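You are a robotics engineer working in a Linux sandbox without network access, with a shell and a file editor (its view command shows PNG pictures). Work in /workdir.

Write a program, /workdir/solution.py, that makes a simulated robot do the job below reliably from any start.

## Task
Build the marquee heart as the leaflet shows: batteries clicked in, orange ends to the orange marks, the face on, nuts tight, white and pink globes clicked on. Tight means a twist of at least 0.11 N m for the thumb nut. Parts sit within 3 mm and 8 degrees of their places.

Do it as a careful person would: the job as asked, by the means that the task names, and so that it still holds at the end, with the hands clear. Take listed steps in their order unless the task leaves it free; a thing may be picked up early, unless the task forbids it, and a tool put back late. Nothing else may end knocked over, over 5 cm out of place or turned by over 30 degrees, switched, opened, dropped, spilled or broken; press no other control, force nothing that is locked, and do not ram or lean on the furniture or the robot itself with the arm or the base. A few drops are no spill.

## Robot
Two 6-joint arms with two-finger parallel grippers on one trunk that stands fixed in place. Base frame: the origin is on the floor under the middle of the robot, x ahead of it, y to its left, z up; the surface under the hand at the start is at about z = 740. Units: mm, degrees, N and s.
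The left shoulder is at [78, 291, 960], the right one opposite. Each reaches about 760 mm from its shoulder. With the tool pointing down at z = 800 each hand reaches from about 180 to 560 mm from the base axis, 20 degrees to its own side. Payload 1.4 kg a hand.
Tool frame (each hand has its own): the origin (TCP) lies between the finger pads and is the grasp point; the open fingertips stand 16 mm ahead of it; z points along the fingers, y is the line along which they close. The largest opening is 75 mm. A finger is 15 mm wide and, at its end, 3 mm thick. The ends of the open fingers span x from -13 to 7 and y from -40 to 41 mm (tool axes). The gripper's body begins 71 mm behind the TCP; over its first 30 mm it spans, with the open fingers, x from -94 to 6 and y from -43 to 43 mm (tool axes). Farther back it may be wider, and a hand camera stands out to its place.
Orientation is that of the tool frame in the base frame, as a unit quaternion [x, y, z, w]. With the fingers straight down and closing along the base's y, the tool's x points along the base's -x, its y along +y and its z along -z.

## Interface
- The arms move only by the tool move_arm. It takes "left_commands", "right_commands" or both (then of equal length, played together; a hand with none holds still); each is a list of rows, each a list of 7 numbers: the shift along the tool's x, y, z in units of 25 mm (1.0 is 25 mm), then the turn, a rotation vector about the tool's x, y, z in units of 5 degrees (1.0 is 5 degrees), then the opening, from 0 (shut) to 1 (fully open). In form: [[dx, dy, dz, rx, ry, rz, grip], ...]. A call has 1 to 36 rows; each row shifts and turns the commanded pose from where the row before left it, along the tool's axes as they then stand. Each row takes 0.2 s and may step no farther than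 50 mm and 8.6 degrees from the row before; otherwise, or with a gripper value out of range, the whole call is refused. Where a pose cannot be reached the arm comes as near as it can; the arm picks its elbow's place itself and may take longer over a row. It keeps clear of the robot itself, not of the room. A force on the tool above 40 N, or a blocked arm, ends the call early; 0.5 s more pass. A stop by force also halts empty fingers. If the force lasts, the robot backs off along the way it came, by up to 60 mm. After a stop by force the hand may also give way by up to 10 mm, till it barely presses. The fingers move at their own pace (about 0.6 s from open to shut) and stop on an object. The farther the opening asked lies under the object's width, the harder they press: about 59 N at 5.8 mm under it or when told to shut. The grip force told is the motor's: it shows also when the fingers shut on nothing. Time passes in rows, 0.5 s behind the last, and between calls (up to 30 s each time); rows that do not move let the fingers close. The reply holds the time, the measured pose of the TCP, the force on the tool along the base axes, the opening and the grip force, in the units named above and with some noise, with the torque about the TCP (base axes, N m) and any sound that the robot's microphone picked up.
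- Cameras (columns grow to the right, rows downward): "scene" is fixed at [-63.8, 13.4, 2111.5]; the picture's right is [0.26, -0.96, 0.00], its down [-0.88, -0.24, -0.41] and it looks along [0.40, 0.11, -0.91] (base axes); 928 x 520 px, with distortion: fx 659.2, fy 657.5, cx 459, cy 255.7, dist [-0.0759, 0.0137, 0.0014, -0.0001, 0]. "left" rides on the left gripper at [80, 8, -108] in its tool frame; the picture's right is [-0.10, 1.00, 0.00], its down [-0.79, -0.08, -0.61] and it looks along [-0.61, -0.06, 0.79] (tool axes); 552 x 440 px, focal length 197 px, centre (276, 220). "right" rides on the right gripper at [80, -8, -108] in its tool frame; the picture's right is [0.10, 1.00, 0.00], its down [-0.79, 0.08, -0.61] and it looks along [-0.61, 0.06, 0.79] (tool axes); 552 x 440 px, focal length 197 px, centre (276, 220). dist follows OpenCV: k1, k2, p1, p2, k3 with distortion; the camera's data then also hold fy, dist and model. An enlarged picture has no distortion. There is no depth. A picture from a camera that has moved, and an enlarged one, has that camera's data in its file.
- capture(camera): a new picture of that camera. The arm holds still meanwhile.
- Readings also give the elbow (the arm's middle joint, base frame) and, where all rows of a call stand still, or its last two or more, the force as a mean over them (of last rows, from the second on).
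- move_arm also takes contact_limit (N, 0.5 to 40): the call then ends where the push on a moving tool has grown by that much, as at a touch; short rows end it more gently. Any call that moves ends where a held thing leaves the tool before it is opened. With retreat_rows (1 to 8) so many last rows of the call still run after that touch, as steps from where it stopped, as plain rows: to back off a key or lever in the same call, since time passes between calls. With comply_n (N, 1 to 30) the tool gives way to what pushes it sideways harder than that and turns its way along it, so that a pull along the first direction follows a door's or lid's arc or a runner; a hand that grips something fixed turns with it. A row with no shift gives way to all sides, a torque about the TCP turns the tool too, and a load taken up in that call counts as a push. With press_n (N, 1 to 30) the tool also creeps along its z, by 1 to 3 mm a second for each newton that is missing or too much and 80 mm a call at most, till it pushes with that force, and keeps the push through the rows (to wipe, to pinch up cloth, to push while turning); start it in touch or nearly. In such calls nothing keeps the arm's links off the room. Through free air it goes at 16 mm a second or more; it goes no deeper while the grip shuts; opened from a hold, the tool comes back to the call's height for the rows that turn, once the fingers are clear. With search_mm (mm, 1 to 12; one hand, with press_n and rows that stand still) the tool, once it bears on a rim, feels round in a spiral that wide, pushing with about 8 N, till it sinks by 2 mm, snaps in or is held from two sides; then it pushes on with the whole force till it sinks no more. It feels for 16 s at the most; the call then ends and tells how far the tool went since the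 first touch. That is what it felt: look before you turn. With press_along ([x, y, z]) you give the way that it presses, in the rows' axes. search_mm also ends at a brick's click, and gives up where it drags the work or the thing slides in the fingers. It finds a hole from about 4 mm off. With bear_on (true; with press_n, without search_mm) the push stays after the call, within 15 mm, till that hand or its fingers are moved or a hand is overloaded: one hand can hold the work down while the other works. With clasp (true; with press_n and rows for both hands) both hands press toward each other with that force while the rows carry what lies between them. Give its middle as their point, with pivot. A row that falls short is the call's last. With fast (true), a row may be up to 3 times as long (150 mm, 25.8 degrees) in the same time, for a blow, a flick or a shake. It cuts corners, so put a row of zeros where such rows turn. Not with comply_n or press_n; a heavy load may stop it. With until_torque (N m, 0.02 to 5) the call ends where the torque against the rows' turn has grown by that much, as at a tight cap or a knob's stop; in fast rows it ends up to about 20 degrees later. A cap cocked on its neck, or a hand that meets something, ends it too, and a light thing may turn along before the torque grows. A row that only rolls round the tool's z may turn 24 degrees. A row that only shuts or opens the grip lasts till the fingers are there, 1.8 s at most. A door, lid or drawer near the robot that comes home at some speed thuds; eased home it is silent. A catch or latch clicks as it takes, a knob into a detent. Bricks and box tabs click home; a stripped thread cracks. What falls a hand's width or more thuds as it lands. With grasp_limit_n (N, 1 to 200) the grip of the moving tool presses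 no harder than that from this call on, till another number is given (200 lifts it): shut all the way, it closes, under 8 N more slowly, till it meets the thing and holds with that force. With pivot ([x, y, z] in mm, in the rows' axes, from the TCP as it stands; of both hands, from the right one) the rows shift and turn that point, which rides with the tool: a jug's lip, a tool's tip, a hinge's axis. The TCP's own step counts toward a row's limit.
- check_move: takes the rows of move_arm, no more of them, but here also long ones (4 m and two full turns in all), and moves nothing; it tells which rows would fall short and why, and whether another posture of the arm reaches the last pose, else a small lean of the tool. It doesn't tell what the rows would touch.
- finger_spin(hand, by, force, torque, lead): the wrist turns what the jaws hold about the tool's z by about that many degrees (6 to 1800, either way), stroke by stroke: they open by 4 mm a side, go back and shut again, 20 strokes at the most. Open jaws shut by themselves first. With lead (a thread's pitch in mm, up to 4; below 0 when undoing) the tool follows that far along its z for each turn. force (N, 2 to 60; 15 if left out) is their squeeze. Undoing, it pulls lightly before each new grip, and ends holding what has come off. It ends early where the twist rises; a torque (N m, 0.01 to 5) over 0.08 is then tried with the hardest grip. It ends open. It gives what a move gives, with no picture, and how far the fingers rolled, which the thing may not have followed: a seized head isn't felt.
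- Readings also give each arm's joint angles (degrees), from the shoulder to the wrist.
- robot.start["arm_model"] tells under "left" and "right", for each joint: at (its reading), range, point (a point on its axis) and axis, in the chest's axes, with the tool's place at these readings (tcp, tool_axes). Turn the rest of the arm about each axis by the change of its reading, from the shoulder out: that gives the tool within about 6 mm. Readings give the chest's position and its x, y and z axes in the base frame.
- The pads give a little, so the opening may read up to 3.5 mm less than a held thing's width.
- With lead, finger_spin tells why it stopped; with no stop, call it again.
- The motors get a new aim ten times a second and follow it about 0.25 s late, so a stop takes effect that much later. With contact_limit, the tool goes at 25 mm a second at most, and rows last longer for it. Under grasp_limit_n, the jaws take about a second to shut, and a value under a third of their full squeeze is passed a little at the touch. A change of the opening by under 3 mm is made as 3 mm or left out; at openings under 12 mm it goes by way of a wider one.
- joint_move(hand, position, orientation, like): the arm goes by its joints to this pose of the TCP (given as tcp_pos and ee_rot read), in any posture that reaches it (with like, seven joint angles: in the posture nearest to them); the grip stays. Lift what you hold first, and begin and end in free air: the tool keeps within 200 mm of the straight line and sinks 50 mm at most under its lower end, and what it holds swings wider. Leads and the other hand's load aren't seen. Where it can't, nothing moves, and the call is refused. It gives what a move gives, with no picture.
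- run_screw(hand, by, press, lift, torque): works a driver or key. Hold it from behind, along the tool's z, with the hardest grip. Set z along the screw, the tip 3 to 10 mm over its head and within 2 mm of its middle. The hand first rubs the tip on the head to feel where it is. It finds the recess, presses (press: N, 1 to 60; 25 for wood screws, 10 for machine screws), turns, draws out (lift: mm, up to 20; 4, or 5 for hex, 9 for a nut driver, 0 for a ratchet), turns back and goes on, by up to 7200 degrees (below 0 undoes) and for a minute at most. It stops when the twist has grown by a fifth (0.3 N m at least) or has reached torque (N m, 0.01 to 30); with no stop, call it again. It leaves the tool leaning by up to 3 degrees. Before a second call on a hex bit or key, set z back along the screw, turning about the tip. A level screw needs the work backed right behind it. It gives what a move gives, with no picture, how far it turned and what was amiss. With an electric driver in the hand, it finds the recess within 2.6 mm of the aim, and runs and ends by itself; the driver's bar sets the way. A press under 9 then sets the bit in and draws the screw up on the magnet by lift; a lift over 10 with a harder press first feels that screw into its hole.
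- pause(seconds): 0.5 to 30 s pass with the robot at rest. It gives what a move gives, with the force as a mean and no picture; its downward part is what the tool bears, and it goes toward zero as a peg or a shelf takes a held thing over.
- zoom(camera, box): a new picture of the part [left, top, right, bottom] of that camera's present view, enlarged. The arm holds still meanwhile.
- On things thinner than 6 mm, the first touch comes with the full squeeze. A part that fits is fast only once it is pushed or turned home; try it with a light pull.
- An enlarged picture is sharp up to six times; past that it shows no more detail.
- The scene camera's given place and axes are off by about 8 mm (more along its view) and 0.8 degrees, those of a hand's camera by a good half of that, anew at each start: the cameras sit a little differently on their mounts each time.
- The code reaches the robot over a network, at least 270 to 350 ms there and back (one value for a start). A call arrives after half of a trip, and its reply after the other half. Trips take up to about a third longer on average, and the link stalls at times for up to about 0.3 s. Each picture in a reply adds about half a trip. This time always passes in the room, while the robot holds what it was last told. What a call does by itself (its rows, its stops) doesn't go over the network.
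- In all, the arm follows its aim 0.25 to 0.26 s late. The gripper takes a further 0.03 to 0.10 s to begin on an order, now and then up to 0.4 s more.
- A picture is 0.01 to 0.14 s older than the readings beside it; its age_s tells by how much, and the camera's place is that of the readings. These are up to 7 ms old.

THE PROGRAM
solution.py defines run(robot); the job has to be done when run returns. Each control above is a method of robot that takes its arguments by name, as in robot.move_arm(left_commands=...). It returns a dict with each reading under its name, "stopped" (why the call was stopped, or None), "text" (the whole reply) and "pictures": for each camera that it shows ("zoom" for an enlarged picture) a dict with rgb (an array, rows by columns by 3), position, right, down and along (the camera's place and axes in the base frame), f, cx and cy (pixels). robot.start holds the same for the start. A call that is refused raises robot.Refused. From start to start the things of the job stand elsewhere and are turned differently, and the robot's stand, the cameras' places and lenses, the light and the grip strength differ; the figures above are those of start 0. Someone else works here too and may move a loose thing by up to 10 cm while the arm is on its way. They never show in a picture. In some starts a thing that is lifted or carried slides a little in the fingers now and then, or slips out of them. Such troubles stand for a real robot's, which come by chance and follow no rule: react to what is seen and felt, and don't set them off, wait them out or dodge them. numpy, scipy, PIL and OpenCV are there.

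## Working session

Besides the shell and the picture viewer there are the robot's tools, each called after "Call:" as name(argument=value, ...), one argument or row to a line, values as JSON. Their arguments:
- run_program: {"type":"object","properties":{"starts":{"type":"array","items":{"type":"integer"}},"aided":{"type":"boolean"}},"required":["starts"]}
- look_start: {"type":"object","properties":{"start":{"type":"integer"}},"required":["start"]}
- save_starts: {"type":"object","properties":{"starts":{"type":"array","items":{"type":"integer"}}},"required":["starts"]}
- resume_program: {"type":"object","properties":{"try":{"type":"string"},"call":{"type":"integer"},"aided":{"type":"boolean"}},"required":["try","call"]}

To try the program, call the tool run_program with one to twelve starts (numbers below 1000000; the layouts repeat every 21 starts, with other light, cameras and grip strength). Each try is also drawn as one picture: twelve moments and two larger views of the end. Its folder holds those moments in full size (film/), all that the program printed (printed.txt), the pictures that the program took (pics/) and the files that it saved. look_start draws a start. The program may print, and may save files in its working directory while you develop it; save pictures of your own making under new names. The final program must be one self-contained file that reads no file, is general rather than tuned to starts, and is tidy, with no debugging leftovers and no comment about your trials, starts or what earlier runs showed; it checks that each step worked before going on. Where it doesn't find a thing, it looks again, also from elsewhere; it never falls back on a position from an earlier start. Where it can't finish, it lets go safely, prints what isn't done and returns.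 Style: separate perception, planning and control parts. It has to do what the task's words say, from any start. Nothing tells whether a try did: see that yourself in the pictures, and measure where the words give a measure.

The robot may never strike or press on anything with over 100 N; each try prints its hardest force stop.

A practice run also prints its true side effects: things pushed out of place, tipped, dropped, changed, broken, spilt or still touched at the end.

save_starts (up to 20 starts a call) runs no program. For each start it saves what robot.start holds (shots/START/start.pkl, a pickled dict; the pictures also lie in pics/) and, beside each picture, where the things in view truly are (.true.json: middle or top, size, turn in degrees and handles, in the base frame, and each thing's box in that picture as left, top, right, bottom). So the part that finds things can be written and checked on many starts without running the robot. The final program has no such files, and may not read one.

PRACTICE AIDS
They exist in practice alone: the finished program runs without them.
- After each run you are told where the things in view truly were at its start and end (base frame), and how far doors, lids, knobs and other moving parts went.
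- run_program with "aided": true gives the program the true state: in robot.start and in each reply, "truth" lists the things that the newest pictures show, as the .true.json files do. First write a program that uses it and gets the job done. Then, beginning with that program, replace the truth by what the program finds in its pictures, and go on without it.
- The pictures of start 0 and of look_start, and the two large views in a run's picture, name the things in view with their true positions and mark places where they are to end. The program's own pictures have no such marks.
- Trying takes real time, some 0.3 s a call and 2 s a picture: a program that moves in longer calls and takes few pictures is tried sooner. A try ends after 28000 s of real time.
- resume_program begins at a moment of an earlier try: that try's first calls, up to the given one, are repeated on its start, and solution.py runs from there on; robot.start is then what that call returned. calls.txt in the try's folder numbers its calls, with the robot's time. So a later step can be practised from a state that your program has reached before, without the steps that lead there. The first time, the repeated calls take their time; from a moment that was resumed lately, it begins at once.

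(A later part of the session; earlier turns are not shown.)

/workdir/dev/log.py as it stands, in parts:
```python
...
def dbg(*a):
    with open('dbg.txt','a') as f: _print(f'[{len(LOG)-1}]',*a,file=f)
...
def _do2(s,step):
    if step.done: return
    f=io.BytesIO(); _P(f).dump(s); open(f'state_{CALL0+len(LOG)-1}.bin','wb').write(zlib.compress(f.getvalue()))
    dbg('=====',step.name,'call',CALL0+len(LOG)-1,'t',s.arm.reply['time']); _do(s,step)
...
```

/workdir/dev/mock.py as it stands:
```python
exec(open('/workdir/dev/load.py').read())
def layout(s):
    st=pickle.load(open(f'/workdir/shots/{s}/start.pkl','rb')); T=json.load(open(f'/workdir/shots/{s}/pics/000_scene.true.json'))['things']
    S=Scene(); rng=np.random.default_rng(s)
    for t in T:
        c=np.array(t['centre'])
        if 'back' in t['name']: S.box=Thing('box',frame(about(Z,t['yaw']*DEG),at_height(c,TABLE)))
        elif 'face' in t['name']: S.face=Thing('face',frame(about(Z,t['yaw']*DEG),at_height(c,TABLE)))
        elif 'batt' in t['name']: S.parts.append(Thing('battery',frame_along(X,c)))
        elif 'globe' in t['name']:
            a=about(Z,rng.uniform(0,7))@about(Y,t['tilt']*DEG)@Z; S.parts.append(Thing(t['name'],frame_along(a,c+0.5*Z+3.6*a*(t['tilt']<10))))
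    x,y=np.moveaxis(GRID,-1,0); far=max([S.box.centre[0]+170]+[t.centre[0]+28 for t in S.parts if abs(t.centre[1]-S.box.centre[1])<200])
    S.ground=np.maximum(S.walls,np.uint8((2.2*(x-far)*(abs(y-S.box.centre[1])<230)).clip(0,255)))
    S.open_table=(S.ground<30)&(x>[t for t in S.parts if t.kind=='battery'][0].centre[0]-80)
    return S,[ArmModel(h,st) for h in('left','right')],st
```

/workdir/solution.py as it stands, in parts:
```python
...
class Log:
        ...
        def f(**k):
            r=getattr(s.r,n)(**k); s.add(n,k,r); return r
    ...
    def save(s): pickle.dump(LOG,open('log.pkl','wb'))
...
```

```bash
cd /workdir; f=runs/018_start2/dbg.txt; grep -E "=====|FAILED|STOPPED|SEARCH" $f | cut -c1-150; sed -n '/===== nut 1/,/===== nut 2/p' $f | grep -vE "fingers|push \[0 0 0|plan" | cut -c1-130 | sed 's/push \[[^]]*\]//'; sed -n '/GRIP 8/,/===== white globe 1/p' $f | cut -c1-130 | sed 's/push \[[^]]*\]//'
```

```text
[79] ===== battery 1 call 79 t 167.4
[126] FAILED it doesn't find its seat < offer click_in do _do2 run run <module> _run_code _run_module_as_main
[156] ===== battery 2 call 156 t 323.5
[177] ===== the face call 177 t 361.0
[199] ===== nut 1 call 199 t 403.6
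[339] FAILED it doesn't get tight < tighten _t2 screw_nut_on do _do2 run run <module> _run_code _run_module_as_main
[343] ===== nut 2 call 343 t 737.5
[474] STOPPED stopped in row 18 (left hand): the held thing left the tool; the commanded pose is now the measured one
[474] FAILED stopped in row 18 (left hand): the held thing left the tool; the commanded pose is now the measured one < command push tighten _t2 screw_
[478] ===== nut 3 call 478 t 1046.8
[637] FAILED it doesn't get tight < tighten _t2 screw_nut_on do _do2 run run <module> _run_code _run_module_as_main
[692] ===== white globe 1 call 692 t 1543.1
[719] FAILED it isn't clear how it lies < hover fetch click_in do _do2 run run <module> _run_code _run_module_as_main
[761] FAILED it isn't clear how it lies < hover fetch click_in do _do2 run run <module> _run_code _run_module_as_main
[815] ===== white globe 2 call 815 t 1808.3
[862] ===== white globe 3 call 862 t 1907.5
[924] ===== pink globe 1 call 924 t 2052.5
[964] ===== pink globe 2 call 964 t 2132.9
[199] ===== nut 1 call 199 t 403.6
[201] refresh nut True [336.6 192.6 751.9] ax [0. 0. 1.] q0.87 1 
[203] refresh nut True [337.5 192.8 750.9] ax [-0.01 -0.01  1.  ] q0.68 2 
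[206] settle [-0.03 -0.88  0.67] [-0.2  -0.2  -0.09]
[209] hold [-0.5 -0.2 12.6] ax [ 0.16  0.01 -0.99] q0.67 n82 
[211] hold [-0.3 -0.2 12.3] ax [ 0.12 -0.01 -0.99] q0.91 n83 
[212] measure heart [ 0.67 -0.65 -0.82  0.11 -0.28  0.02] q0.97 n236
[214] height 4.0
[215]  off [-1.8 -0.1 -0.1] F [-2.2  0.5  3.7] M [-0.02 -0.09  0.07] w 19.7
[215] height 4.0
[218] measure heart [-0.26 -0.07 -0.87  0.07 -0.31  0.14] q0.98 n241
[219] inspect [-0.4  0.2  3.9  0.3  0.2 -0.7] 
[221] measure heart [-0.23 -0.34 -0.52 -0.2  -0.05 -0.02] q0.96 n226
[224]  off [-1.1  1.1 -4.2] F [ 3.2 -0.3  4.6] M [-0.04 -0.04 -0.02] w 20.0
[228] measure heart [-0.3   0.4  -0.81 -0.19 -0.02  0.05] q0.95 n229
[231]  off [-0.7  0.  -0.5] F [ 3.1 -1.2  6.5] M [-0.04 -0.02  0.01] w 19.7
[235] measure heart [ 0.21 -0.23 -0.52 -0.21 -0.02  0.01] q0.95 n228
[238]  off [-0.8  1.9 -2.6] F [ 3.3 -0.6  6.8] M [-0.05 -0.06  0.08] w 20.0
[242] measure heart [-0.21  0.59 -0.57 -0.14 -0.03 -0.05] q0.95 n229
[245]  off [-0.4  0.9 -1.4] F [ 5.1 -1.6  4.5] M [-0.07 -0.06  0.04] w 20.0
[249] measure heart [ 0.6  -0.59 -0.57 -0.16 -0.02 -0.03] q0.97 n230
[252]  off [-1.1  1.6 -1.8] F [ 1.7 -0.9  5. ] M [-0.09 -0.02  0.05] w 20.0
[256] measure heart [ 0.04  0.26 -0.34 -0.17 -0.03  0.04] q0.98 n226
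[259]  off [-0.4  0.5 -1.5] F [ 3.8 -1.3  4.8] M [-0.08 -0.06  0.04] w 19.7
[263] measure heart [-0.09  0.02 -0.55 -0.15 -0.02 -0.  ] q0.97 n225
[266]  off [-1.   0.8 -3. ] F [ 2.7 -0.7  5.1] M [-0.06 -0.02  0.05] w 19.7
[270] measure heart [-0.07 -0.05 -0.46 -0.16 -0.05 -0.01] q0.96 n227
[273]  off [-1.   2.4 -3.3] F [ 2.8 -1.7  5.7] M [-0.02 -0.04  0.04] w 20.0
[277] measure heart [-0.52  0.51 -0.63 -0.15 -0.1   0.19] q0.94 n223
[280]  off [-0.7  1.9 -2.9] F [-1.   0.4  4.5] M [-0.11 -0.12  0.04] w 20.0
[284] measure heart [-0.46  0.22 -0.57 -0.19 -0.1   0.11] q0.93 n224
[287]  off [-0.7  2.2 -3.8] F [ 1.6 -0.7  5. ] M [ 0.01 -0.1   0.02] w 20.0
[291] measure heart [ 0.08 -0.01 -0.34 -0.23 -0.14  0.09] q0.94 n218
[294]  off [-1.   1.  -3.5] F [ 1.8 -0.5  6.2] M [-0.01 -0.12  0.06] w 19.7
[298] measure heart [-0.42  0.49 -0.7  -0.23 -0.13  0.09] q0.94 n221
[301]  off [-0.6  1.7 -4. ] F [ 3.  -1.5  5.1] M [ 0.06 -0.02  0.05] w 19.7
[305] measure heart [-0.55  0.31 -0.53 -0.22 -0.12  0.07] q0.95 n220
[308]  off [-0.6  7.8 -4. ] F [ 3.7 -0.7  6. ] M [-0.02 -0.06  0.09] w 20.0
[312] measure heart [-0.13  0.15 -0.74 -0.2  -0.11  0.1 ] q0.94 n218
[315]  off [-0.6 13.6 -3.6] F [2.2 0.2 4.7] M [-0.01  0.01  0.09] w 20.0
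[319] measure heart [-0.4   0.24 -0.43 -0.19 -0.1   0.13] q0.94 n220
[322]  off [-0.5 14.8 -4.1] F [-1.2  1.7  3.3] M [ 0.   -0.01  0.1 ] w 20.0
[326] measure heart [-0.63  0.29 -0.58 -0.21 -0.13  0.07] q0.95 n215
[329]  off [-0.4 10.6 -4.4] F [-2.   1.1  4.2] M [ 0.06 -0.09  0.14] w 20.0
[333] measure heart [-0.    0.46 -0.76 -0.2  -0.06  0.07] q0.94 n218
[336]  off [-1.  13.3 -3.9] F [ 5.1 -0.6  6.5] M [-0.05  0.    0.1 ] w 20.0
[339] FAILED it doesn't get tight < tighten _t2 screw_nut_on do _do2 run run <module> _run_code _run_module_as_main
[339] tighten failed it doesn't get tight
[342] measure heart [-0.46  0.35 -0.38 -0.24  0.05  0.22] q0.96 n248
[343] inspect [-0.1  0.1 -0.1  0.1 -0.3 -0.3] 
[343] ===== nut 2 call 343 t 737.5
[642] GRIP 8
[643] fingers 0 -> 20.2 5.0
[644]  off [-3.   2.3 -3.7] F [-2.3  0.7  8. ] M [-0.09 -0.1  -0.04] w 20.2
[645]  off [-3.6  3.3 -3.6] F [-0.2 -0.1  7.3] M [-0.01 -0.06  0.13] w 20.5
[646]  off [-5.3  5.9 -3.8] F [-0.5  0.1  7.9] M [ 0.01 -0.08  0.07] w 20.5
[647]  off [-5.4  5.7 -3.8] F [-0.5 -0.6  7.5] M [-0.02 -0.05  0.1 ] w 20.5
[648]  off [-5.1  5.4 -3.2] F [ 2.9 -0.6 -0.6] M [-0.01  0.05  0.09] w 20.5
[649] fingers 31 -> 30.5 0.1
[650] measure heart [ 0.05  0.66 -0.89  0.03  0.05 -0.14] q0.95 n218
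[652] GRIP 16
[653] fingers 0 -> 20.0 14.4
[654]  off [-2.6  3.1 -3. ] F [-0.4 -0.5  8.5] M [ 0.   -0.04 -0.01] w 20.0
[655]  off [-4.2  4.2 -3.2] F [-0.8 -0.3  7.9] M [ 0.08 -0.09  0.18] w 20.2
[656]  off [-4.4  5.9 -3.3] F [ 2.6 -1.2  7.8] M [ 0.03 -0.19  0.14] w 20.5
[657]  off [-4.5  5.9 -3.4] F [ 1.5 -1.2  8.5] M [ 0.04 -0.07  0.15] w 20.5
[658]  off [-4.   5.5 -3. ] F [1.1 0.3 0.5] M [-0.05  0.02  0.11] w 20.5
[659] fingers 31 -> 31.3 0.0
[660] measure heart [ 0.08  1.91 -0.76  0.1   0.02 -0.11] q0.95 n210
[662] GRIP 24
[663] fingers 0 -> 19.7 25.2
[664]  off [-2.8  2.3 -2.8] F [ 0.2 -0.7  8.2] M [ 0.02 -0.08  0.04] w 19.7
[665]  off [-3.8  3.3 -3.6] F [-4.   0.5  6.9] M [ 0.06 -0.16  0.24] w 20.0
[666]  off [-3.8  5.1 -3.4] F [ 1.7 -1.   8.7] M [ 0.01 -0.13  0.27] w 20.0
[667]  off [-4.   4.8 -3.6] F [-0.1  0.4  9. ] M [-0.03 -0.11  0.23] w 20.0
[668]  off [-3.6  4.7 -2.9] F [ 0.2 -0.2 -0.5] M [ 0.02 -0.07  0.18] w 20.0
[669] fingers 31 -> 31.1 0.0
[670] measure heart [ 0.13  1.39 -0.73  0.15 -0.   -0.09] q0.95 n210
[672] GRIP 35
[673] fingers 0 -> 19.7 30.6
[674]  off [-3.5  4.1 -2.5] F [ 3.1 -1.7  8.7] M [-0.07 -0.1   0.03] w 19.7
[675]  off [-3.8  4.5 -3.5] F [-4.1  0.6  7.2] M [ 0.04 -0.13  0.24] w 19.7
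[676]  off [-2.1  4.1 -3.3] F [ 1.  -0.8  7.4] M [ 0.02 -0.11  0.29] w 19.7
[677]  off [-2.   4.1 -3.3] F [ 0.  -0.2  8. ] M [ 0.   -0.11  0.24] w 19.7
[678]  off [-1.6  4.1 -3.1] F [ 1.7 -1.   0.4] M [ 0.03 -0.02  0.24] w 19.7
[679] fingers 31 -> 30.8 0.0
[680] measure heart [ 0.24  2.23 -0.89  0.07  0.01 -0.42] q0.95 n206
[682] GRIP 200
[683] fingers 0 -> 19.7 51.4
[684]  off [-2.6  3.5 -3. ] F [-2.1  1.1  8.3] M [-0.06 -0.11  0.04] w 19.7
[685]  off [-0.9  3.7 -2.9] F [-2.7 -0.5  7.6] M [ 0.11 -0.01  0.27] w 19.2
[686]  off [-1.8  5.5 -3.3] F [-4.4 -0.1  8.7] M [ 0.03 -0.16  0.28] w 19.4
[687]  off [-1.9  4.6 -3.2] F [-1.4 -0.1  8.3] M [ 0.01 -0.21  0.21] w 19.4
[688]  off [-1.9  4.2 -3. ] F [ 0.9 -1.   0.1] M [-0.08 -0.03  0.17] w 19.4
[689] fingers 31 -> 30.5 0.0
[691] measure heart [-0.07  2.54 -0.71 -0.07 -0.05 -0.19] q0.98 n228
[692] inspect [ 0.   0.1  0.  -0.  -0.1 -0.5] 
[692] ===== white globe 1 call 692 t 1543.1
```

```bash
cd /workdir; cat > tools/show.sh <<'E'
#!/bin/bash
# show.sh RUN FROM TO [grep -v pattern]
awk -v a=$2 -v b=$3 '{n=substr($1,2)+0} n>=a && n<=b' /workdir/runs/$1/dbg.txt | grep -vE "${4:-fingers|settle}" | sed -E 's/push \[ *[0-9.]+ +[0-9.]+ +(-?[0-9.]+)[^]]*\]/push \1/; s/ +/ /g; s/ do _do2.*//; s/\[ /[/g; s/ \]/]/g; s/0\.([0-9]{2})/.\1/g' | cut -c1-${W:-150}
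E
chmod +x tools/show.sh; tools/show.sh 018_start2 80 103; echo ...;  tools/show.sh 018_start2 127 177; tools/show.sh 018_start2 692 722; tools/show.sh 018_start2 762 862
```

```text
[81] refresh battery True [299.8 19.7 758.1] ax [1. .02 .04] q.95 1 true [286.0, 19.0, 755.0] tilt 10 yaw 0.0
[81] plan battery L 2.5 pick [296.3 19.7 770.] ax [.04 -0. -1.] place [489.2 159.3 766.6] ax [-0. -0. -1.] last
[83] refresh battery True [298.8 18.1 753.8] ax [1. 0. .04] q.79 2 true [286.0, 19.0, 755.0] tilt 10 yaw 0.0
[89] hold [-1.3 -0.1 9.] ax [-1. -.01 .08] q1.00 n54 true [285.0, 19.0, 793.0] tilt 10 yaw 1.0
[91] hold [-6. -0.2 12.8] ax [-.98 -.01 .21] q.76 n50 true [477.0, 159.0, 780.0] tilt 11 yaw 88.0
[92] measure box [.25 -.11 -.51 -.11 .09 .04] q.72 n544
[94] height 10.9
[95] push -3. off [-1.3 1.4 0.] F [-1.3 0.6 1.] M [-.02 -.04 0.] w 12.7
[95] height 10.9
[97] hold [-8.3 -0.3 13.3] ax [-.93 -.01 .36] q.62 n43 true [478.0, 158.0, 783.0] tilt 11 yaw 89.0
[98] measure box [-.21 0. -.45 .03 .11 -.06] q.68 n568
[100] height 12.7
[101] push -3. off [0.9 -0.1 0.2] F [-0.8 1. 2.7] M [-.03 -.02 -.02] w 12.7
[101] height 12.9
[103] hold [-9.5 0.5 13.3] ax [-.89 -.04 .45] q.69 n37 true [475.0, 156.0, 776.0] tilt 12 yaw 89.0
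...
[129] hold [-11.5 1.4 14.5] ax [-.84 -0.1 .54] q.61 n35 true [290.0, 18.0, 777.0] tilt 20 yaw 2.0
[134] refresh battery False [298.8 18.1 766.1] ax [.86 -.08 -.51] q.79 0 true [274.0, 19.0, 755.0] tilt 29 yaw 0.0
[134] plan battery L 2.8 pick [294.7 -24.3 768.7] ax [-0. -.01 -1.] place [488.9 159.7 766.6] ax [-0. -0. -1.] last
[136] refresh battery True [297.5 -25.3 757.5] ax [1. -.01 .04] q.99 1 true [286.0, -25.0, 755.0] tilt 10 yaw 0.0
[136] plan battery L 2.6 pick [294. -25.2 769.3] ax [.04 -0. -1.] place [488.9 159.7 766.6] ax [-0. -0. -1.] last
[138] refresh battery True [297.5 -25.4 757.6] ax [1. 0. -.03] q.96 2 true [286.0, -25.0, 755.0] tilt 10 yaw 0.0
[144] hold [-2.8 -0.1 11.8] ax [-1. -0. .07] q1.00 n54 true [286.0, -26.0, 793.0] tilt 11 yaw -1.0
[146] hold [-2.7 -0.1 11.5] ax [-1. 0. .08] q.95 n55 true [476.0, 160.0, 779.0] tilt 11 yaw 88.0
[147] measure box [.57 -.23 -.54 -.07 .08 .02] q.73 n540
[149] height 7.1
[150] push -3. off [-0.9 -1.4 -0.1] F [-0.4 0.6 2.7] M [-.06 -.03 -.06] w 12.7
[150] height 7.0
[151] SOUND snap
[151] push -10. off [-1.4 -1. 1.5] F [0.4 -0.3 12.4] M [.18 -.12 .08] w 12.7
[152] push 0 off [-0.4 -1.5 2.] F [-2.5 0.8 1.5] M [-.01 -.02 .02] w 12.7
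[155] measure box [.07 -.08 -0.6 -.03 .03 -0.1] q.72 n552
[156] inspect [0. 0.2 -2.5 1.2 0.3 0.2] true [477.0, 162.0, 754.0] tilt 11 yaw 88.0
[156] ===== battery 2 call 156 t 323.5
[156] plan battery L 2.9 pick [302.1 19.8 779.] ax [-.27 -.12 -.95] place [453.7 159.4 767.5] ax [.01 .26 -.97] last
[158] refresh battery True [283.7 20. 753.4] ax [1. -0. .02] q.95 1 true [274.0, 19.0, 755.0] tilt 30 yaw 0.0
[158] plan battery L 3.4 pick [280.4 20.9 765.3] ax [.02 -.08 -1.] place [453.7 160.2 766.6] ax [-0. -0. -1.] last
[160] refresh battery True [285.4 18.5 758.] ax [1. 0. -.03] q.96 1 true [274.0, 19.0, 755.0] tilt 30 yaw 0.0
[165] hold [-3. -0.1 12.4] ax [-1. -0. .06] q1.00 n56 true [275.0, 18.0, 793.0] tilt 36 yaw 0.0
[167] hold [-7.3 -0.2 13.9] ax [-.98 -.01 .21] q.65 n47 true [441.0, 164.0, 776.0] tilt 31 yaw 88.0
[168] measure box [-.42 -.98 -.41 -.26 .04 -.02] q.79 n524
[170] height 6.2
[171] push -3. off [-0.1 2.5 -0.5] F [1.7 -0.5 3.4] M [.06 .03 .02] w 12.7
[171] height 5.7
[172] SOUND snap
[172] push -10. off [-0.7 2.9 0.6] F [0.7 -0.1 11.1] M [-.01 -.11 .01] w 12.7
[173] push 0 off [-0.1 2.7 0.8] F [1.2 0.9 1.9] M [.02 .01 -.02] w 12.7
[176] measure box [-.11 -.21 -.36 -.04 .05 .14] q.74 n585
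[177] inspect [0. 0.2 0.6 -0.2 0.1 -0.6] true [441.0, 162.0, 754.0] tilt 34 yaw 89.0
[177] ===== the face call 177 t 361.0
[177] plan face L 3.2 pick [407.1 561.1 763.] ax [0. 0. -1.] place [520.4 95.3 789.8] ax [0. 0. -1.] last
[692] inspect [0. 0.1 0. -0. -0.1 -0.5] 
[692] ===== white globe 1 call 692 t 1543.1
[692] plan white globe L 4.9 pick [311.6 114. 759.9] ax [-.37 -.38 -.85] place [350.9 328.2 767.] ax [.16 -.59 -.79] rest az 1
[694] refresh white globe True [308.4 110.6 755.3] ax [.64 .48 -0.6] q.98 1 true [294.0, 107.0, 752.0] tilt 75 yaw -135.0
[694] plan white globe L 8.1 pick [311.4 114.9 762.] ax [-.29 -.43 -.86] place [352.1 323.9 761.] ax [-.09 .09 -.99] rest az 0
[696] refresh white globe True [309.3 109.9 753.9] ax [.68 .69 .25] q.76 2 true [294.0, 107.0, 752.0] tilt 75 yaw -135.0
[696] plan white globe L 5.7 pick [313. 113.5 760.7] ax [-.37 -.35 -.86] place [350.2 329. 766.3] ax [.24 -.66 -.71] rest az 1
[698] refresh white globe True [308.5 110.2 754.4] ax [.68 .69 .25] q.94 2 true [294.0, 107.0, 752.0] tilt 75 yaw -135.0
[705] hold [-4.4 -0.2 9.] ax [.69 -0. -.73] q.97 n56 true [293.0, 108.0, 792.0] tilt 75 yaw -147.0
[708] hold [-3.5 -0.2 8.1] ax [.69 -.02 -.72] q.99 n57 true [338.0, 328.0, 777.0] tilt 0 yaw 105.0
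[713] refresh white globe True [350.7 325.4 761.5] ax [-.06 .43 0.9] q.99 1 true [340.0, 326.0, 756.0] tilt 0 yaw 105.0
[713] plan white globe L 3.6 pick [350.3 326. 770.1] ax [.05 -.18 -.98] place [312. 103.2 767.6] ax [-0. -.26 -.97] rest az 1
[713] plan white globe L 3.6 pick [350.3 326. 770.1] ax [.05 -.18 -.98] place [312. 103.2 767.6] ax [-0. -.26 -.97] rest az 1
[715] refresh white globe True [352.1 325. 759.2] ax [-0.3 0. .95] q.65 2 true [340.0, 326.0, 756.0] tilt 0 yaw 105.0
[715] plan white globe L 1.9 pick [349.6 325.1 767.4] ax [.17 -0. -.98] place [549.6 176.6 799.] ax [.01 -.13 -.99] last
[717] refresh white globe True [352.1 325.4 759.8] ax [-0.4 -.28 .87] q.92 2 true [340.0, 326.0, 756.0] tilt 0 yaw 105.0
[717] plan white globe L 3.7 pick [349.6 323.6 767.8] ax [0.2 .15 -.97] place [351.9 325.2 768.1] ax [.02 -.26 -.97] rest az 1
[719] refresh white globe True [351.6 325.5 760.2] ax [-.38 -.01 .93] q.77 2 true [340.0, 326.0, 756.0] tilt 0 yaw 105.0
[719] FAILED it isn't clear how it lies < hover fetch click_in
[719] PRINT white globe 1: it isn't clear how it lies
[719] plan white globe L 5.0 pick [260.8 227.2 762.4] ax [-.29 -.19 -.94] place [394.4 384.7 764.] ax [.61 -.51 -.61] rest az 1
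[721] refresh white globe True [259.8 225.1 754.8] ax [.86 .45 .26] q.99 1 true [245.0, 224.0, 752.0] tilt 75 yaw -153.0
[721] plan white globe L 7.5 pick [260. 225.1 763.4] ax [-.12 -.05 -.99] place [398.8 382. 760.7] ax [.19 -.33 -.92] rest az 0
[763] refresh white globe True [236.3 136.4 754.4] ax [-1. -.01 .01] q.92 1 true [228.0, 136.0, 752.0] tilt 91 yaw -180.0
[763] plan white globe L 8.0 pick [237.6 136.6 762.9] ax [-.27 -.02 -.96] place [312. 98.8 760.9] ax [0. .26 -.97] rest az 0
[765] refresh white globe True [235.9 135.4 752.9] ax [-1. -.01 -.02] q.89 2 true [228.0, 136.0, 752.0] tilt 91 yaw -180.0
[771] hold [-0.8 -0.1 7.8] ax [.95 0. 0.3] q.84 n87 true [230.0, 137.0, 790.0] tilt 91 yaw -102.0
[773] hold [-0.6 -0.1 7.6] ax [.96 -0. .29] q.97 n87 true [301.0, 97.0, 776.0] tilt 91 yaw 164.0
[778] refresh white globe True [314.6 100.9 754.3] ax [-.01 1. -.09] q.98 1 true [302.0, 97.0, 752.0] tilt 91 yaw 24.0
[778] plan white globe L 5.6 pick [314.6 108.1 759.] ax [-0. -.77 -.64] place [313. 191.7 766.3] ax [.41 .58 -.71] rest az 1
[778] plan white globe L 5.6 pick [314.6 108.1 759.] ax [-0. -.77 -.64] place [313. 191.7 766.3] ax [.41 .58 -.71] rest az 1
[780] refresh white globe True [314.7 100.8 753.2] ax [-.02 1. -.03] q.94 2 true [302.0, 97.0, 752.0] tilt 91 yaw 24.0
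[785] hold [-2.5 -0.2 8.] ax [.66 -.01 -.75] q1.00 n54 true [303.0, 98.0, 792.0] tilt 90 yaw 2.0
[787] hold [-2.5 -0.2 8.] ax [.66 -.02 -.75] q.95 n55 true [305.0, 193.0, 777.0] tilt 4 yaw -113.0
[792] refresh white globe True [319.2 196. 762.1] ax [.02 -.46 .89] q.89 1 true [307.0, 196.0, 756.0] tilt 0 yaw -113.0
[792] plan white globe L 3.7 pick [318.7 196.2 770.6] ax [.04 .08 -1.] place [312.7 104.1 767.1] ax [-.07 -.38 -.92] rest az 1
[792] plan white globe L 3.7 pick [318.7 196.2 770.6] ax [.04 .08 -1.] place [312.7 104.1 767.1] ax [-.07 -.38 -.92] rest az 1
[794] refresh white globe True [319.7 196.2 761.3] ax [0. -.01 1.] q.86 2 true [307.0, 196.0, 756.0] tilt 0 yaw -113.0
[794] plan white globe L 1.9 pick [319.7 196.1 769.9] ax [.03 .13 -.99] place [549.6 176.6 799.] ax [.01 -.13 -.99] last
[796] refresh white globe True [320. 196.2 760.5] ax [-.02 -.01 1.] q.79 2 true [307.0, 196.0, 756.0] tilt 0 yaw -113.0
[801] hold [-1.1 -0.2 7.] ax [.15 .04 -.99] q.87 n63 true [308.0, 197.0, 798.0] tilt 0 yaw -114.0
[804] hold [-0.6 -0. 6.] ax [.13 -.01 -.99] q.90 n75 true [536.0, 176.0, 812.0] tilt 0 yaw 86.0
[805] measure heart [.02 -1.19 -.94 -.15 -.02 -.08] q.95 n238
[807] height 2.3
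[808] push -3. off [-0.1 0.6 -0.7] F [-4.8 0.6 2.4] M [-.02 -.07 .01] w 23.2
[808] height 1.6
[809] push -10. off [-1.1 1.4 0.4] F [-3.1 1.1 11.1] M [.03 -.05 0.] w 23.2
[810] SOUND snap
[810] push -18. off [-2.1 2.3 -1.4] F [-0.3 -0.3 20.] M [.05 -.18 .02] w 23.2
[811] push 0 off [-0.8 0.2 1.] F [0.3 1.5 0.8] M [-.05 -.09 .02] w 23.2
[814] measure heart [.18 -.17 -.89 -.28 -.09 -.03] q.98 n235
[815] inspect [-0.6 -0.1 1.5 0.3 1.5 -0.4] true [537.0, 176.0, 786.0] tilt 0 yaw 86.0
[815] ===== white globe 2 call 815 t 1808.3
[815] plan white globe R 4.2 pick [342.5 -121.3 767.3] ax [-.02 -.32 -.95] place [309. 94.8 765.7] ax [0.3 .53 -.79] rest az 1
[818] refresh white globe True [341.6 -124. 760.] ax [0. .82 .57] q1.00 1 true [329.0, -127.0, 755.0] tilt 55 yaw -129.0
[818] plan white globe R 4.0 pick [341.5 -122.4 768.4] ax [.01 -0.3 -.95] place [309. 94.8 765.7] ax [0.3 .53 -.79] rest az 1
[820] refresh white globe True [342. -124.2 759.1] ax [0. .83 .56] q.95 2 true [329.0, -127.0, 755.0] tilt 55 yaw -129.0
[827] hold [0.9 1. 9.7] ax [-.62 0. -.78] q.87 n89 true [330.0, -127.0, 796.0] tilt 55 yaw -129.0
[829] hold [1.1 1.1 9.1] ax [-.63 .01 -.78] q.97 n88 true [298.0, 100.0, 776.0] tilt 0 yaw -143.0
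[834] refresh white globe True [314.5 103.5 760.9] ax [-.17 -.94 .31] q.97 1 true [301.0, 103.0, 756.0] tilt 0 yaw -143.0
[834] plan white globe L 4.0 pick [313.7 100.6 768.9] ax [.11 .44 -.89] place [394.2 455.4 764.9] ax [.61 -.35 -.71] rest az 1
[835] plan white globe L 4.0 pick [313.7 100.6 768.9] ax [.11 .44 -.89] place [394.2 455.4 764.9] ax [.61 -.35 -.71] rest az 1
[837] refresh white globe True [313.7 103.5 761.2] ax [.16 .37 .92] q.86 2 true [301.0, 103.0, 756.0] tilt 0 yaw -143.0
[837] plan white globe L 3.4 pick [314.6 105.6 769.4] ax [-.07 -.13 -.99] place [315.6 194.8 768.1] ax [.09 .24 -.97] rest az 1
[839] refresh white globe True [314.6 103.2 761.1] ax [0.1 0.2 .98] q.87 2 true [301.0, 103.0, 756.0] tilt 0 yaw -143.0
[839] plan white globe L 1.7 pick [315.3 104.8 769.5] ax [-.05 -.07 -1.] place [485. 236.9 799.] ax [-0. -.13 -.99] last
[841] refresh white globe True [314.3 102.9 761.3] ax [.07 .15 .99] q.89 2 true [301.0, 103.0, 756.0] tilt 0 yaw -143.0
[848] hold [-1.3 -0.1 8.5] ax [.15 .11 -.98] q.72 n75 true [303.0, 104.0, 794.0] tilt 1 yaw -144.0
[851] hold [-1.1 -0.1 8.2] ax [-.09 -.01 -1.] q.92 n71 true [473.0, 233.0, 812.0] tilt 12 yaw 55.0
[852] measure heart [-.38 1.04 -0.6 -0.4 -.16 .17] q.93 n202
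[854] height 2.4
[855] push -3. off [-0.2 0.2 -0.1] F [-4.4 -0.5 2.2] M [-.01 -.05 -.02] w 23.5
[855] height 2.3
[856] push -10. off [-0.4 0.8 1.5] F [-4.2 0. 12.3] M [.11 -.15 0.] w 23.5
[857] SOUND snap
[857] push -18. off [-1.4 1.4 0.1] F [0. 0.4 22.] M [.05 -.32 .02] w 23.5
[858] push 0 off [-0.1 0.3 1.1] F [1.9 -0.6 2.7] M [0.1 -.08 .04] w 23.5
[861] measure heart [.25 .09 -.96 -.05 -.15 -.04] q.97 n173
[862] inspect [-0.7 -0.1 1.5 0.3 0.8 0.1] true [472.0, 238.0, 786.0] tilt 0 yaw 56.0
[862] ===== white globe 3 call 862 t 1907.5
[862] plan white globe R 7.1 pick [279.2 -132.1 770.3] ax [-.13 -0. -.99] place [424. -335.9 761.] ax [-0. -.13 -.99] rest az 0
```

```bash
cd /workdir; f=runs/018_start8/dbg.txt; grep -E "=====|FAILED|STOPPED|SEARCH|stock" $f | sed 's/ do _do2.*//' | cut -c1-420 | uniq | head -30; tools/show.sh 018_start8 143 225 "fingers|settle|measure|height" | head -60
```

```text
[79] stock [array([1., 0., 0.]), array([1., 0., 0.])] [('b', 338, -173, 758, -0.0, 0.98), ('b', 338, -130, 759, -0.0, 0.92), ('n', 305, -404, 738, 1.0, 1.0), ('n', 572, -374, 752, 1.0, 0.86), ('n', 358, -218, 761, -1.0, 0.65), ('w', 592, -105, 756, 0.0, 0.96), ('w', 276, -106, 756, 0.2, 0.91), ('w', 517, -397, 754, 0.3, 0.88), ('w', 580, -243, 753, -0.0, 0.83), ('w', 608, -171, 753, -0.4, 0.79), ('w', 368, -329, 762,
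[79] ===== battery 1 call 79 t 164.7
[102] ===== battery 2 call 102 t 221.6
[123] ===== the face call 123 t 263.1
[146] ===== nut 1 call 146 t 302.0
[195] FAILED it doesn't find its seat < offer screw_nut_on
[254] FAILED it doesn't find its seat < offer screw_nut_on
[263] FAILED no hand can get at it < plan_transfer plan hover fetch screw_nut_on
[308] FAILED it doesn't find its seat < offer screw_nut_on
[469] FAILED it doesn't get tight < tighten _t2 screw_nut_on
[473] ===== nut 2 call 473 t 971.7
[473] FAILED no hand can get at it < plan_transfer plan hover fetch screw_nut_on
[503] FAILED the place is out of reach < joints_for follow _follow2 slide offer screw_nut_on
[511] FAILED no hand can get at it < plan_transfer plan hover fetch screw_nut_on
[657] FAILED it doesn't get tight < tighten _t2 screw_nut_on
[661] ===== nut 3 call 661 t 1402.1
[661] FAILED no hand can get at it < plan_transfer plan hover fetch screw_nut_on
[661] FAILED nut 3 didn't work in 6 attempts <
[146] inspect [-0.6 -0.2 0.7 -0.2 -0. 0.] true [415.0, -9.0, 775.0] tilt 0 yaw -90.0
[146] ===== nut 1 call 146 t 302.0
[146] plan nut L 9.3 pick [356.8 -211.7 769.1] ax [.07 -.62 -.78] place [402.6 323.5 759.5] ax [-.25 .43 -.87] rest az 0
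[148] refresh nut True [359.3 -219.5 754.8] ax [-.08 .04 1.] q.79 1 
[148] plan nut R 3.4 pick [359.6 -219.8 765.3] ax [-.04 .03 -1.] place [388.3 -11.2 791.1] ax [-.07 .11 -.99] last
[151] refresh nut True [358.6 -217.3 759.3] ax [-.01 -0. 1.] q.64 2 
[158] hold [-1.1 0.2 10.8] ax [.05 .03 -1.] q.75 n79 
[160] hold [3.9 -0.6 4.3] ax [.44 -.05 -0.9] q.61 n83 
[164] push -3. off [-0. 0.5 -0.2] F [4.7 0.8 3.1] M [.03 .02 0.] w 19.7
[166] hold [4.1 -0.6 3.9] ax [.45 -.05 -.89] q.59 n82 
[170] push -3. off [1. -0. 0.3] F [2.4 -0.1 3.2] M [.04 .07 .01] w 19.7
[172] hold [3.9 -0.5 4.] ax [.47 -.07 -.88] q.59 n82 
[176] push -3. off [0.7 -0.1 -0.3] F [0.6 -1. 2.5] M [.09 -.02 -.04] w 19.7
[178] hold [3.8 -0.4 4.] ax [.47 -.09 -.88] q.59 n82 
[182] push -3. off [-0.4 -0.3 0.5] F [1.6 -0.2 3.3] M [.05 .03 -.01] w 19.7
[184] hold [3.8 -0.4 4.] ax [.48 -.09 -.87] q.59 n82 
[188] push -3. off [-1.1 0.3 0.4] F [1.6 -0.4 2.4] M [.04 .07 -.01] w 19.7
[190] hold [3.7 -0.4 4.1] ax [.48 -.09 -.87] q.60 n83 
[194] push -3. off [-0.6 -0.1 0.3] F [1. 0. 3.1] M [.09 -.05 .02] w 19.7
[195] FAILED it doesn't find its seat < offer screw_nut_on
[195] PRINT nut 1: it doesn't find its seat
[198] hold [3.7 -0.5 4.2] ax [.47 -.07 -.88] q.60 n83 
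[203] refresh nut True [360. -219.6 758.5] ax [0. -0. 1.] q.99 1 
[203] plan nut R 1.9 pick [571.4 -373.7 762.5] ax [.02 -.01 -1.] place [388.1 -9.6 791.2] ax [0. 0. -1.] last
[205] refresh nut True [572.7 -374.9 748.] ax [.13 -.09 -.99] q1.00 1 
[205] plan nut R 11.4 pick [572.7 -370.7 757.6] ax [-0. -0.4 -.92] place [316.8 58.5 758.8] ax [0.3 .53 -.79] rest az 0
[207] refresh nut True [571.8 -373.7 750.7] ax [.01 -.04 1.] q.87 2 
[207] plan nut R 2.1 pick [571.8 -372.7 761.1] ax [-0. -.09 -1.] place [388.9 -10.7 791.1] ax [-.07 .11 -.99] last
[209] refresh nut True [572.1 -374. 750.9] ax [-.01 -0. 1.] q.87 2 
[216] hold [-0.1 0.3 9.] ax [.11 .01 -.99] q.63 n81 
[219] hold [5.1 -0.5 2.] ax [.45 -.06 -.89] q.62 n83 
[223] push -3. off [0.4 0.3 0.] F [1. -0.2 3.4] M [.07 .03 -.04] w 19.7
[225] hold [5.2 -0.4 1.7] ax [.47 -.08 -.88] q.60 n82 
```

```bash
cd /workdir; cat > tools/pics.py <<'E'
# pics.py cols scale RUN:n,n,n RUN:n ...  -> /tmp/m.png
import sys,os,pickle
from PIL import Image,ImageDraw
cols,scale=int(sys.argv[1]),float(sys.argv[2]); ims=[]
for a in sys.argv[3:]:
    run,ns=a.split(':'); d='/workdir/runs/'+run; log=pickle.load(open(d+'/log.pkl','rb'))
    files=sorted((f for f in os.listdir(d+'/pics') if f.endswith('.png')),key=lambda f:int(f.split('_')[0]))
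    files=files[-sum(len(x['reply']['pictures']) for x in log[1:]):]
    for n in map(int,ns.split(',')):
        while not log[n]['reply']['pictures']: n-=1
        im=Image.open(d+'/pics/'+files[sum(len(x['reply']['pictures']) for x in log[1:n])]).convert('RGB').resize((int(552*scale),int(440*scale)),Image.LANCZOS)
        ImageDraw.Draw(im).text((3,3),str(n),fill=(0,255,0)); ims.append(im)
w,h=ims[0].size; W=Image.new('RGB',(w*cols,h*-(-len(ims)//cols)))
for k,i in enumerate(ims): W.paste(i,(k%cols*w,k//cols*h))
W.save('/tmp/m.png')
E
python3 tools/pics.py 4 .55 018_start8:151,158,160,205,207,216,219,308 018_start2:91,713,834,717
```

```text
(no output)
```

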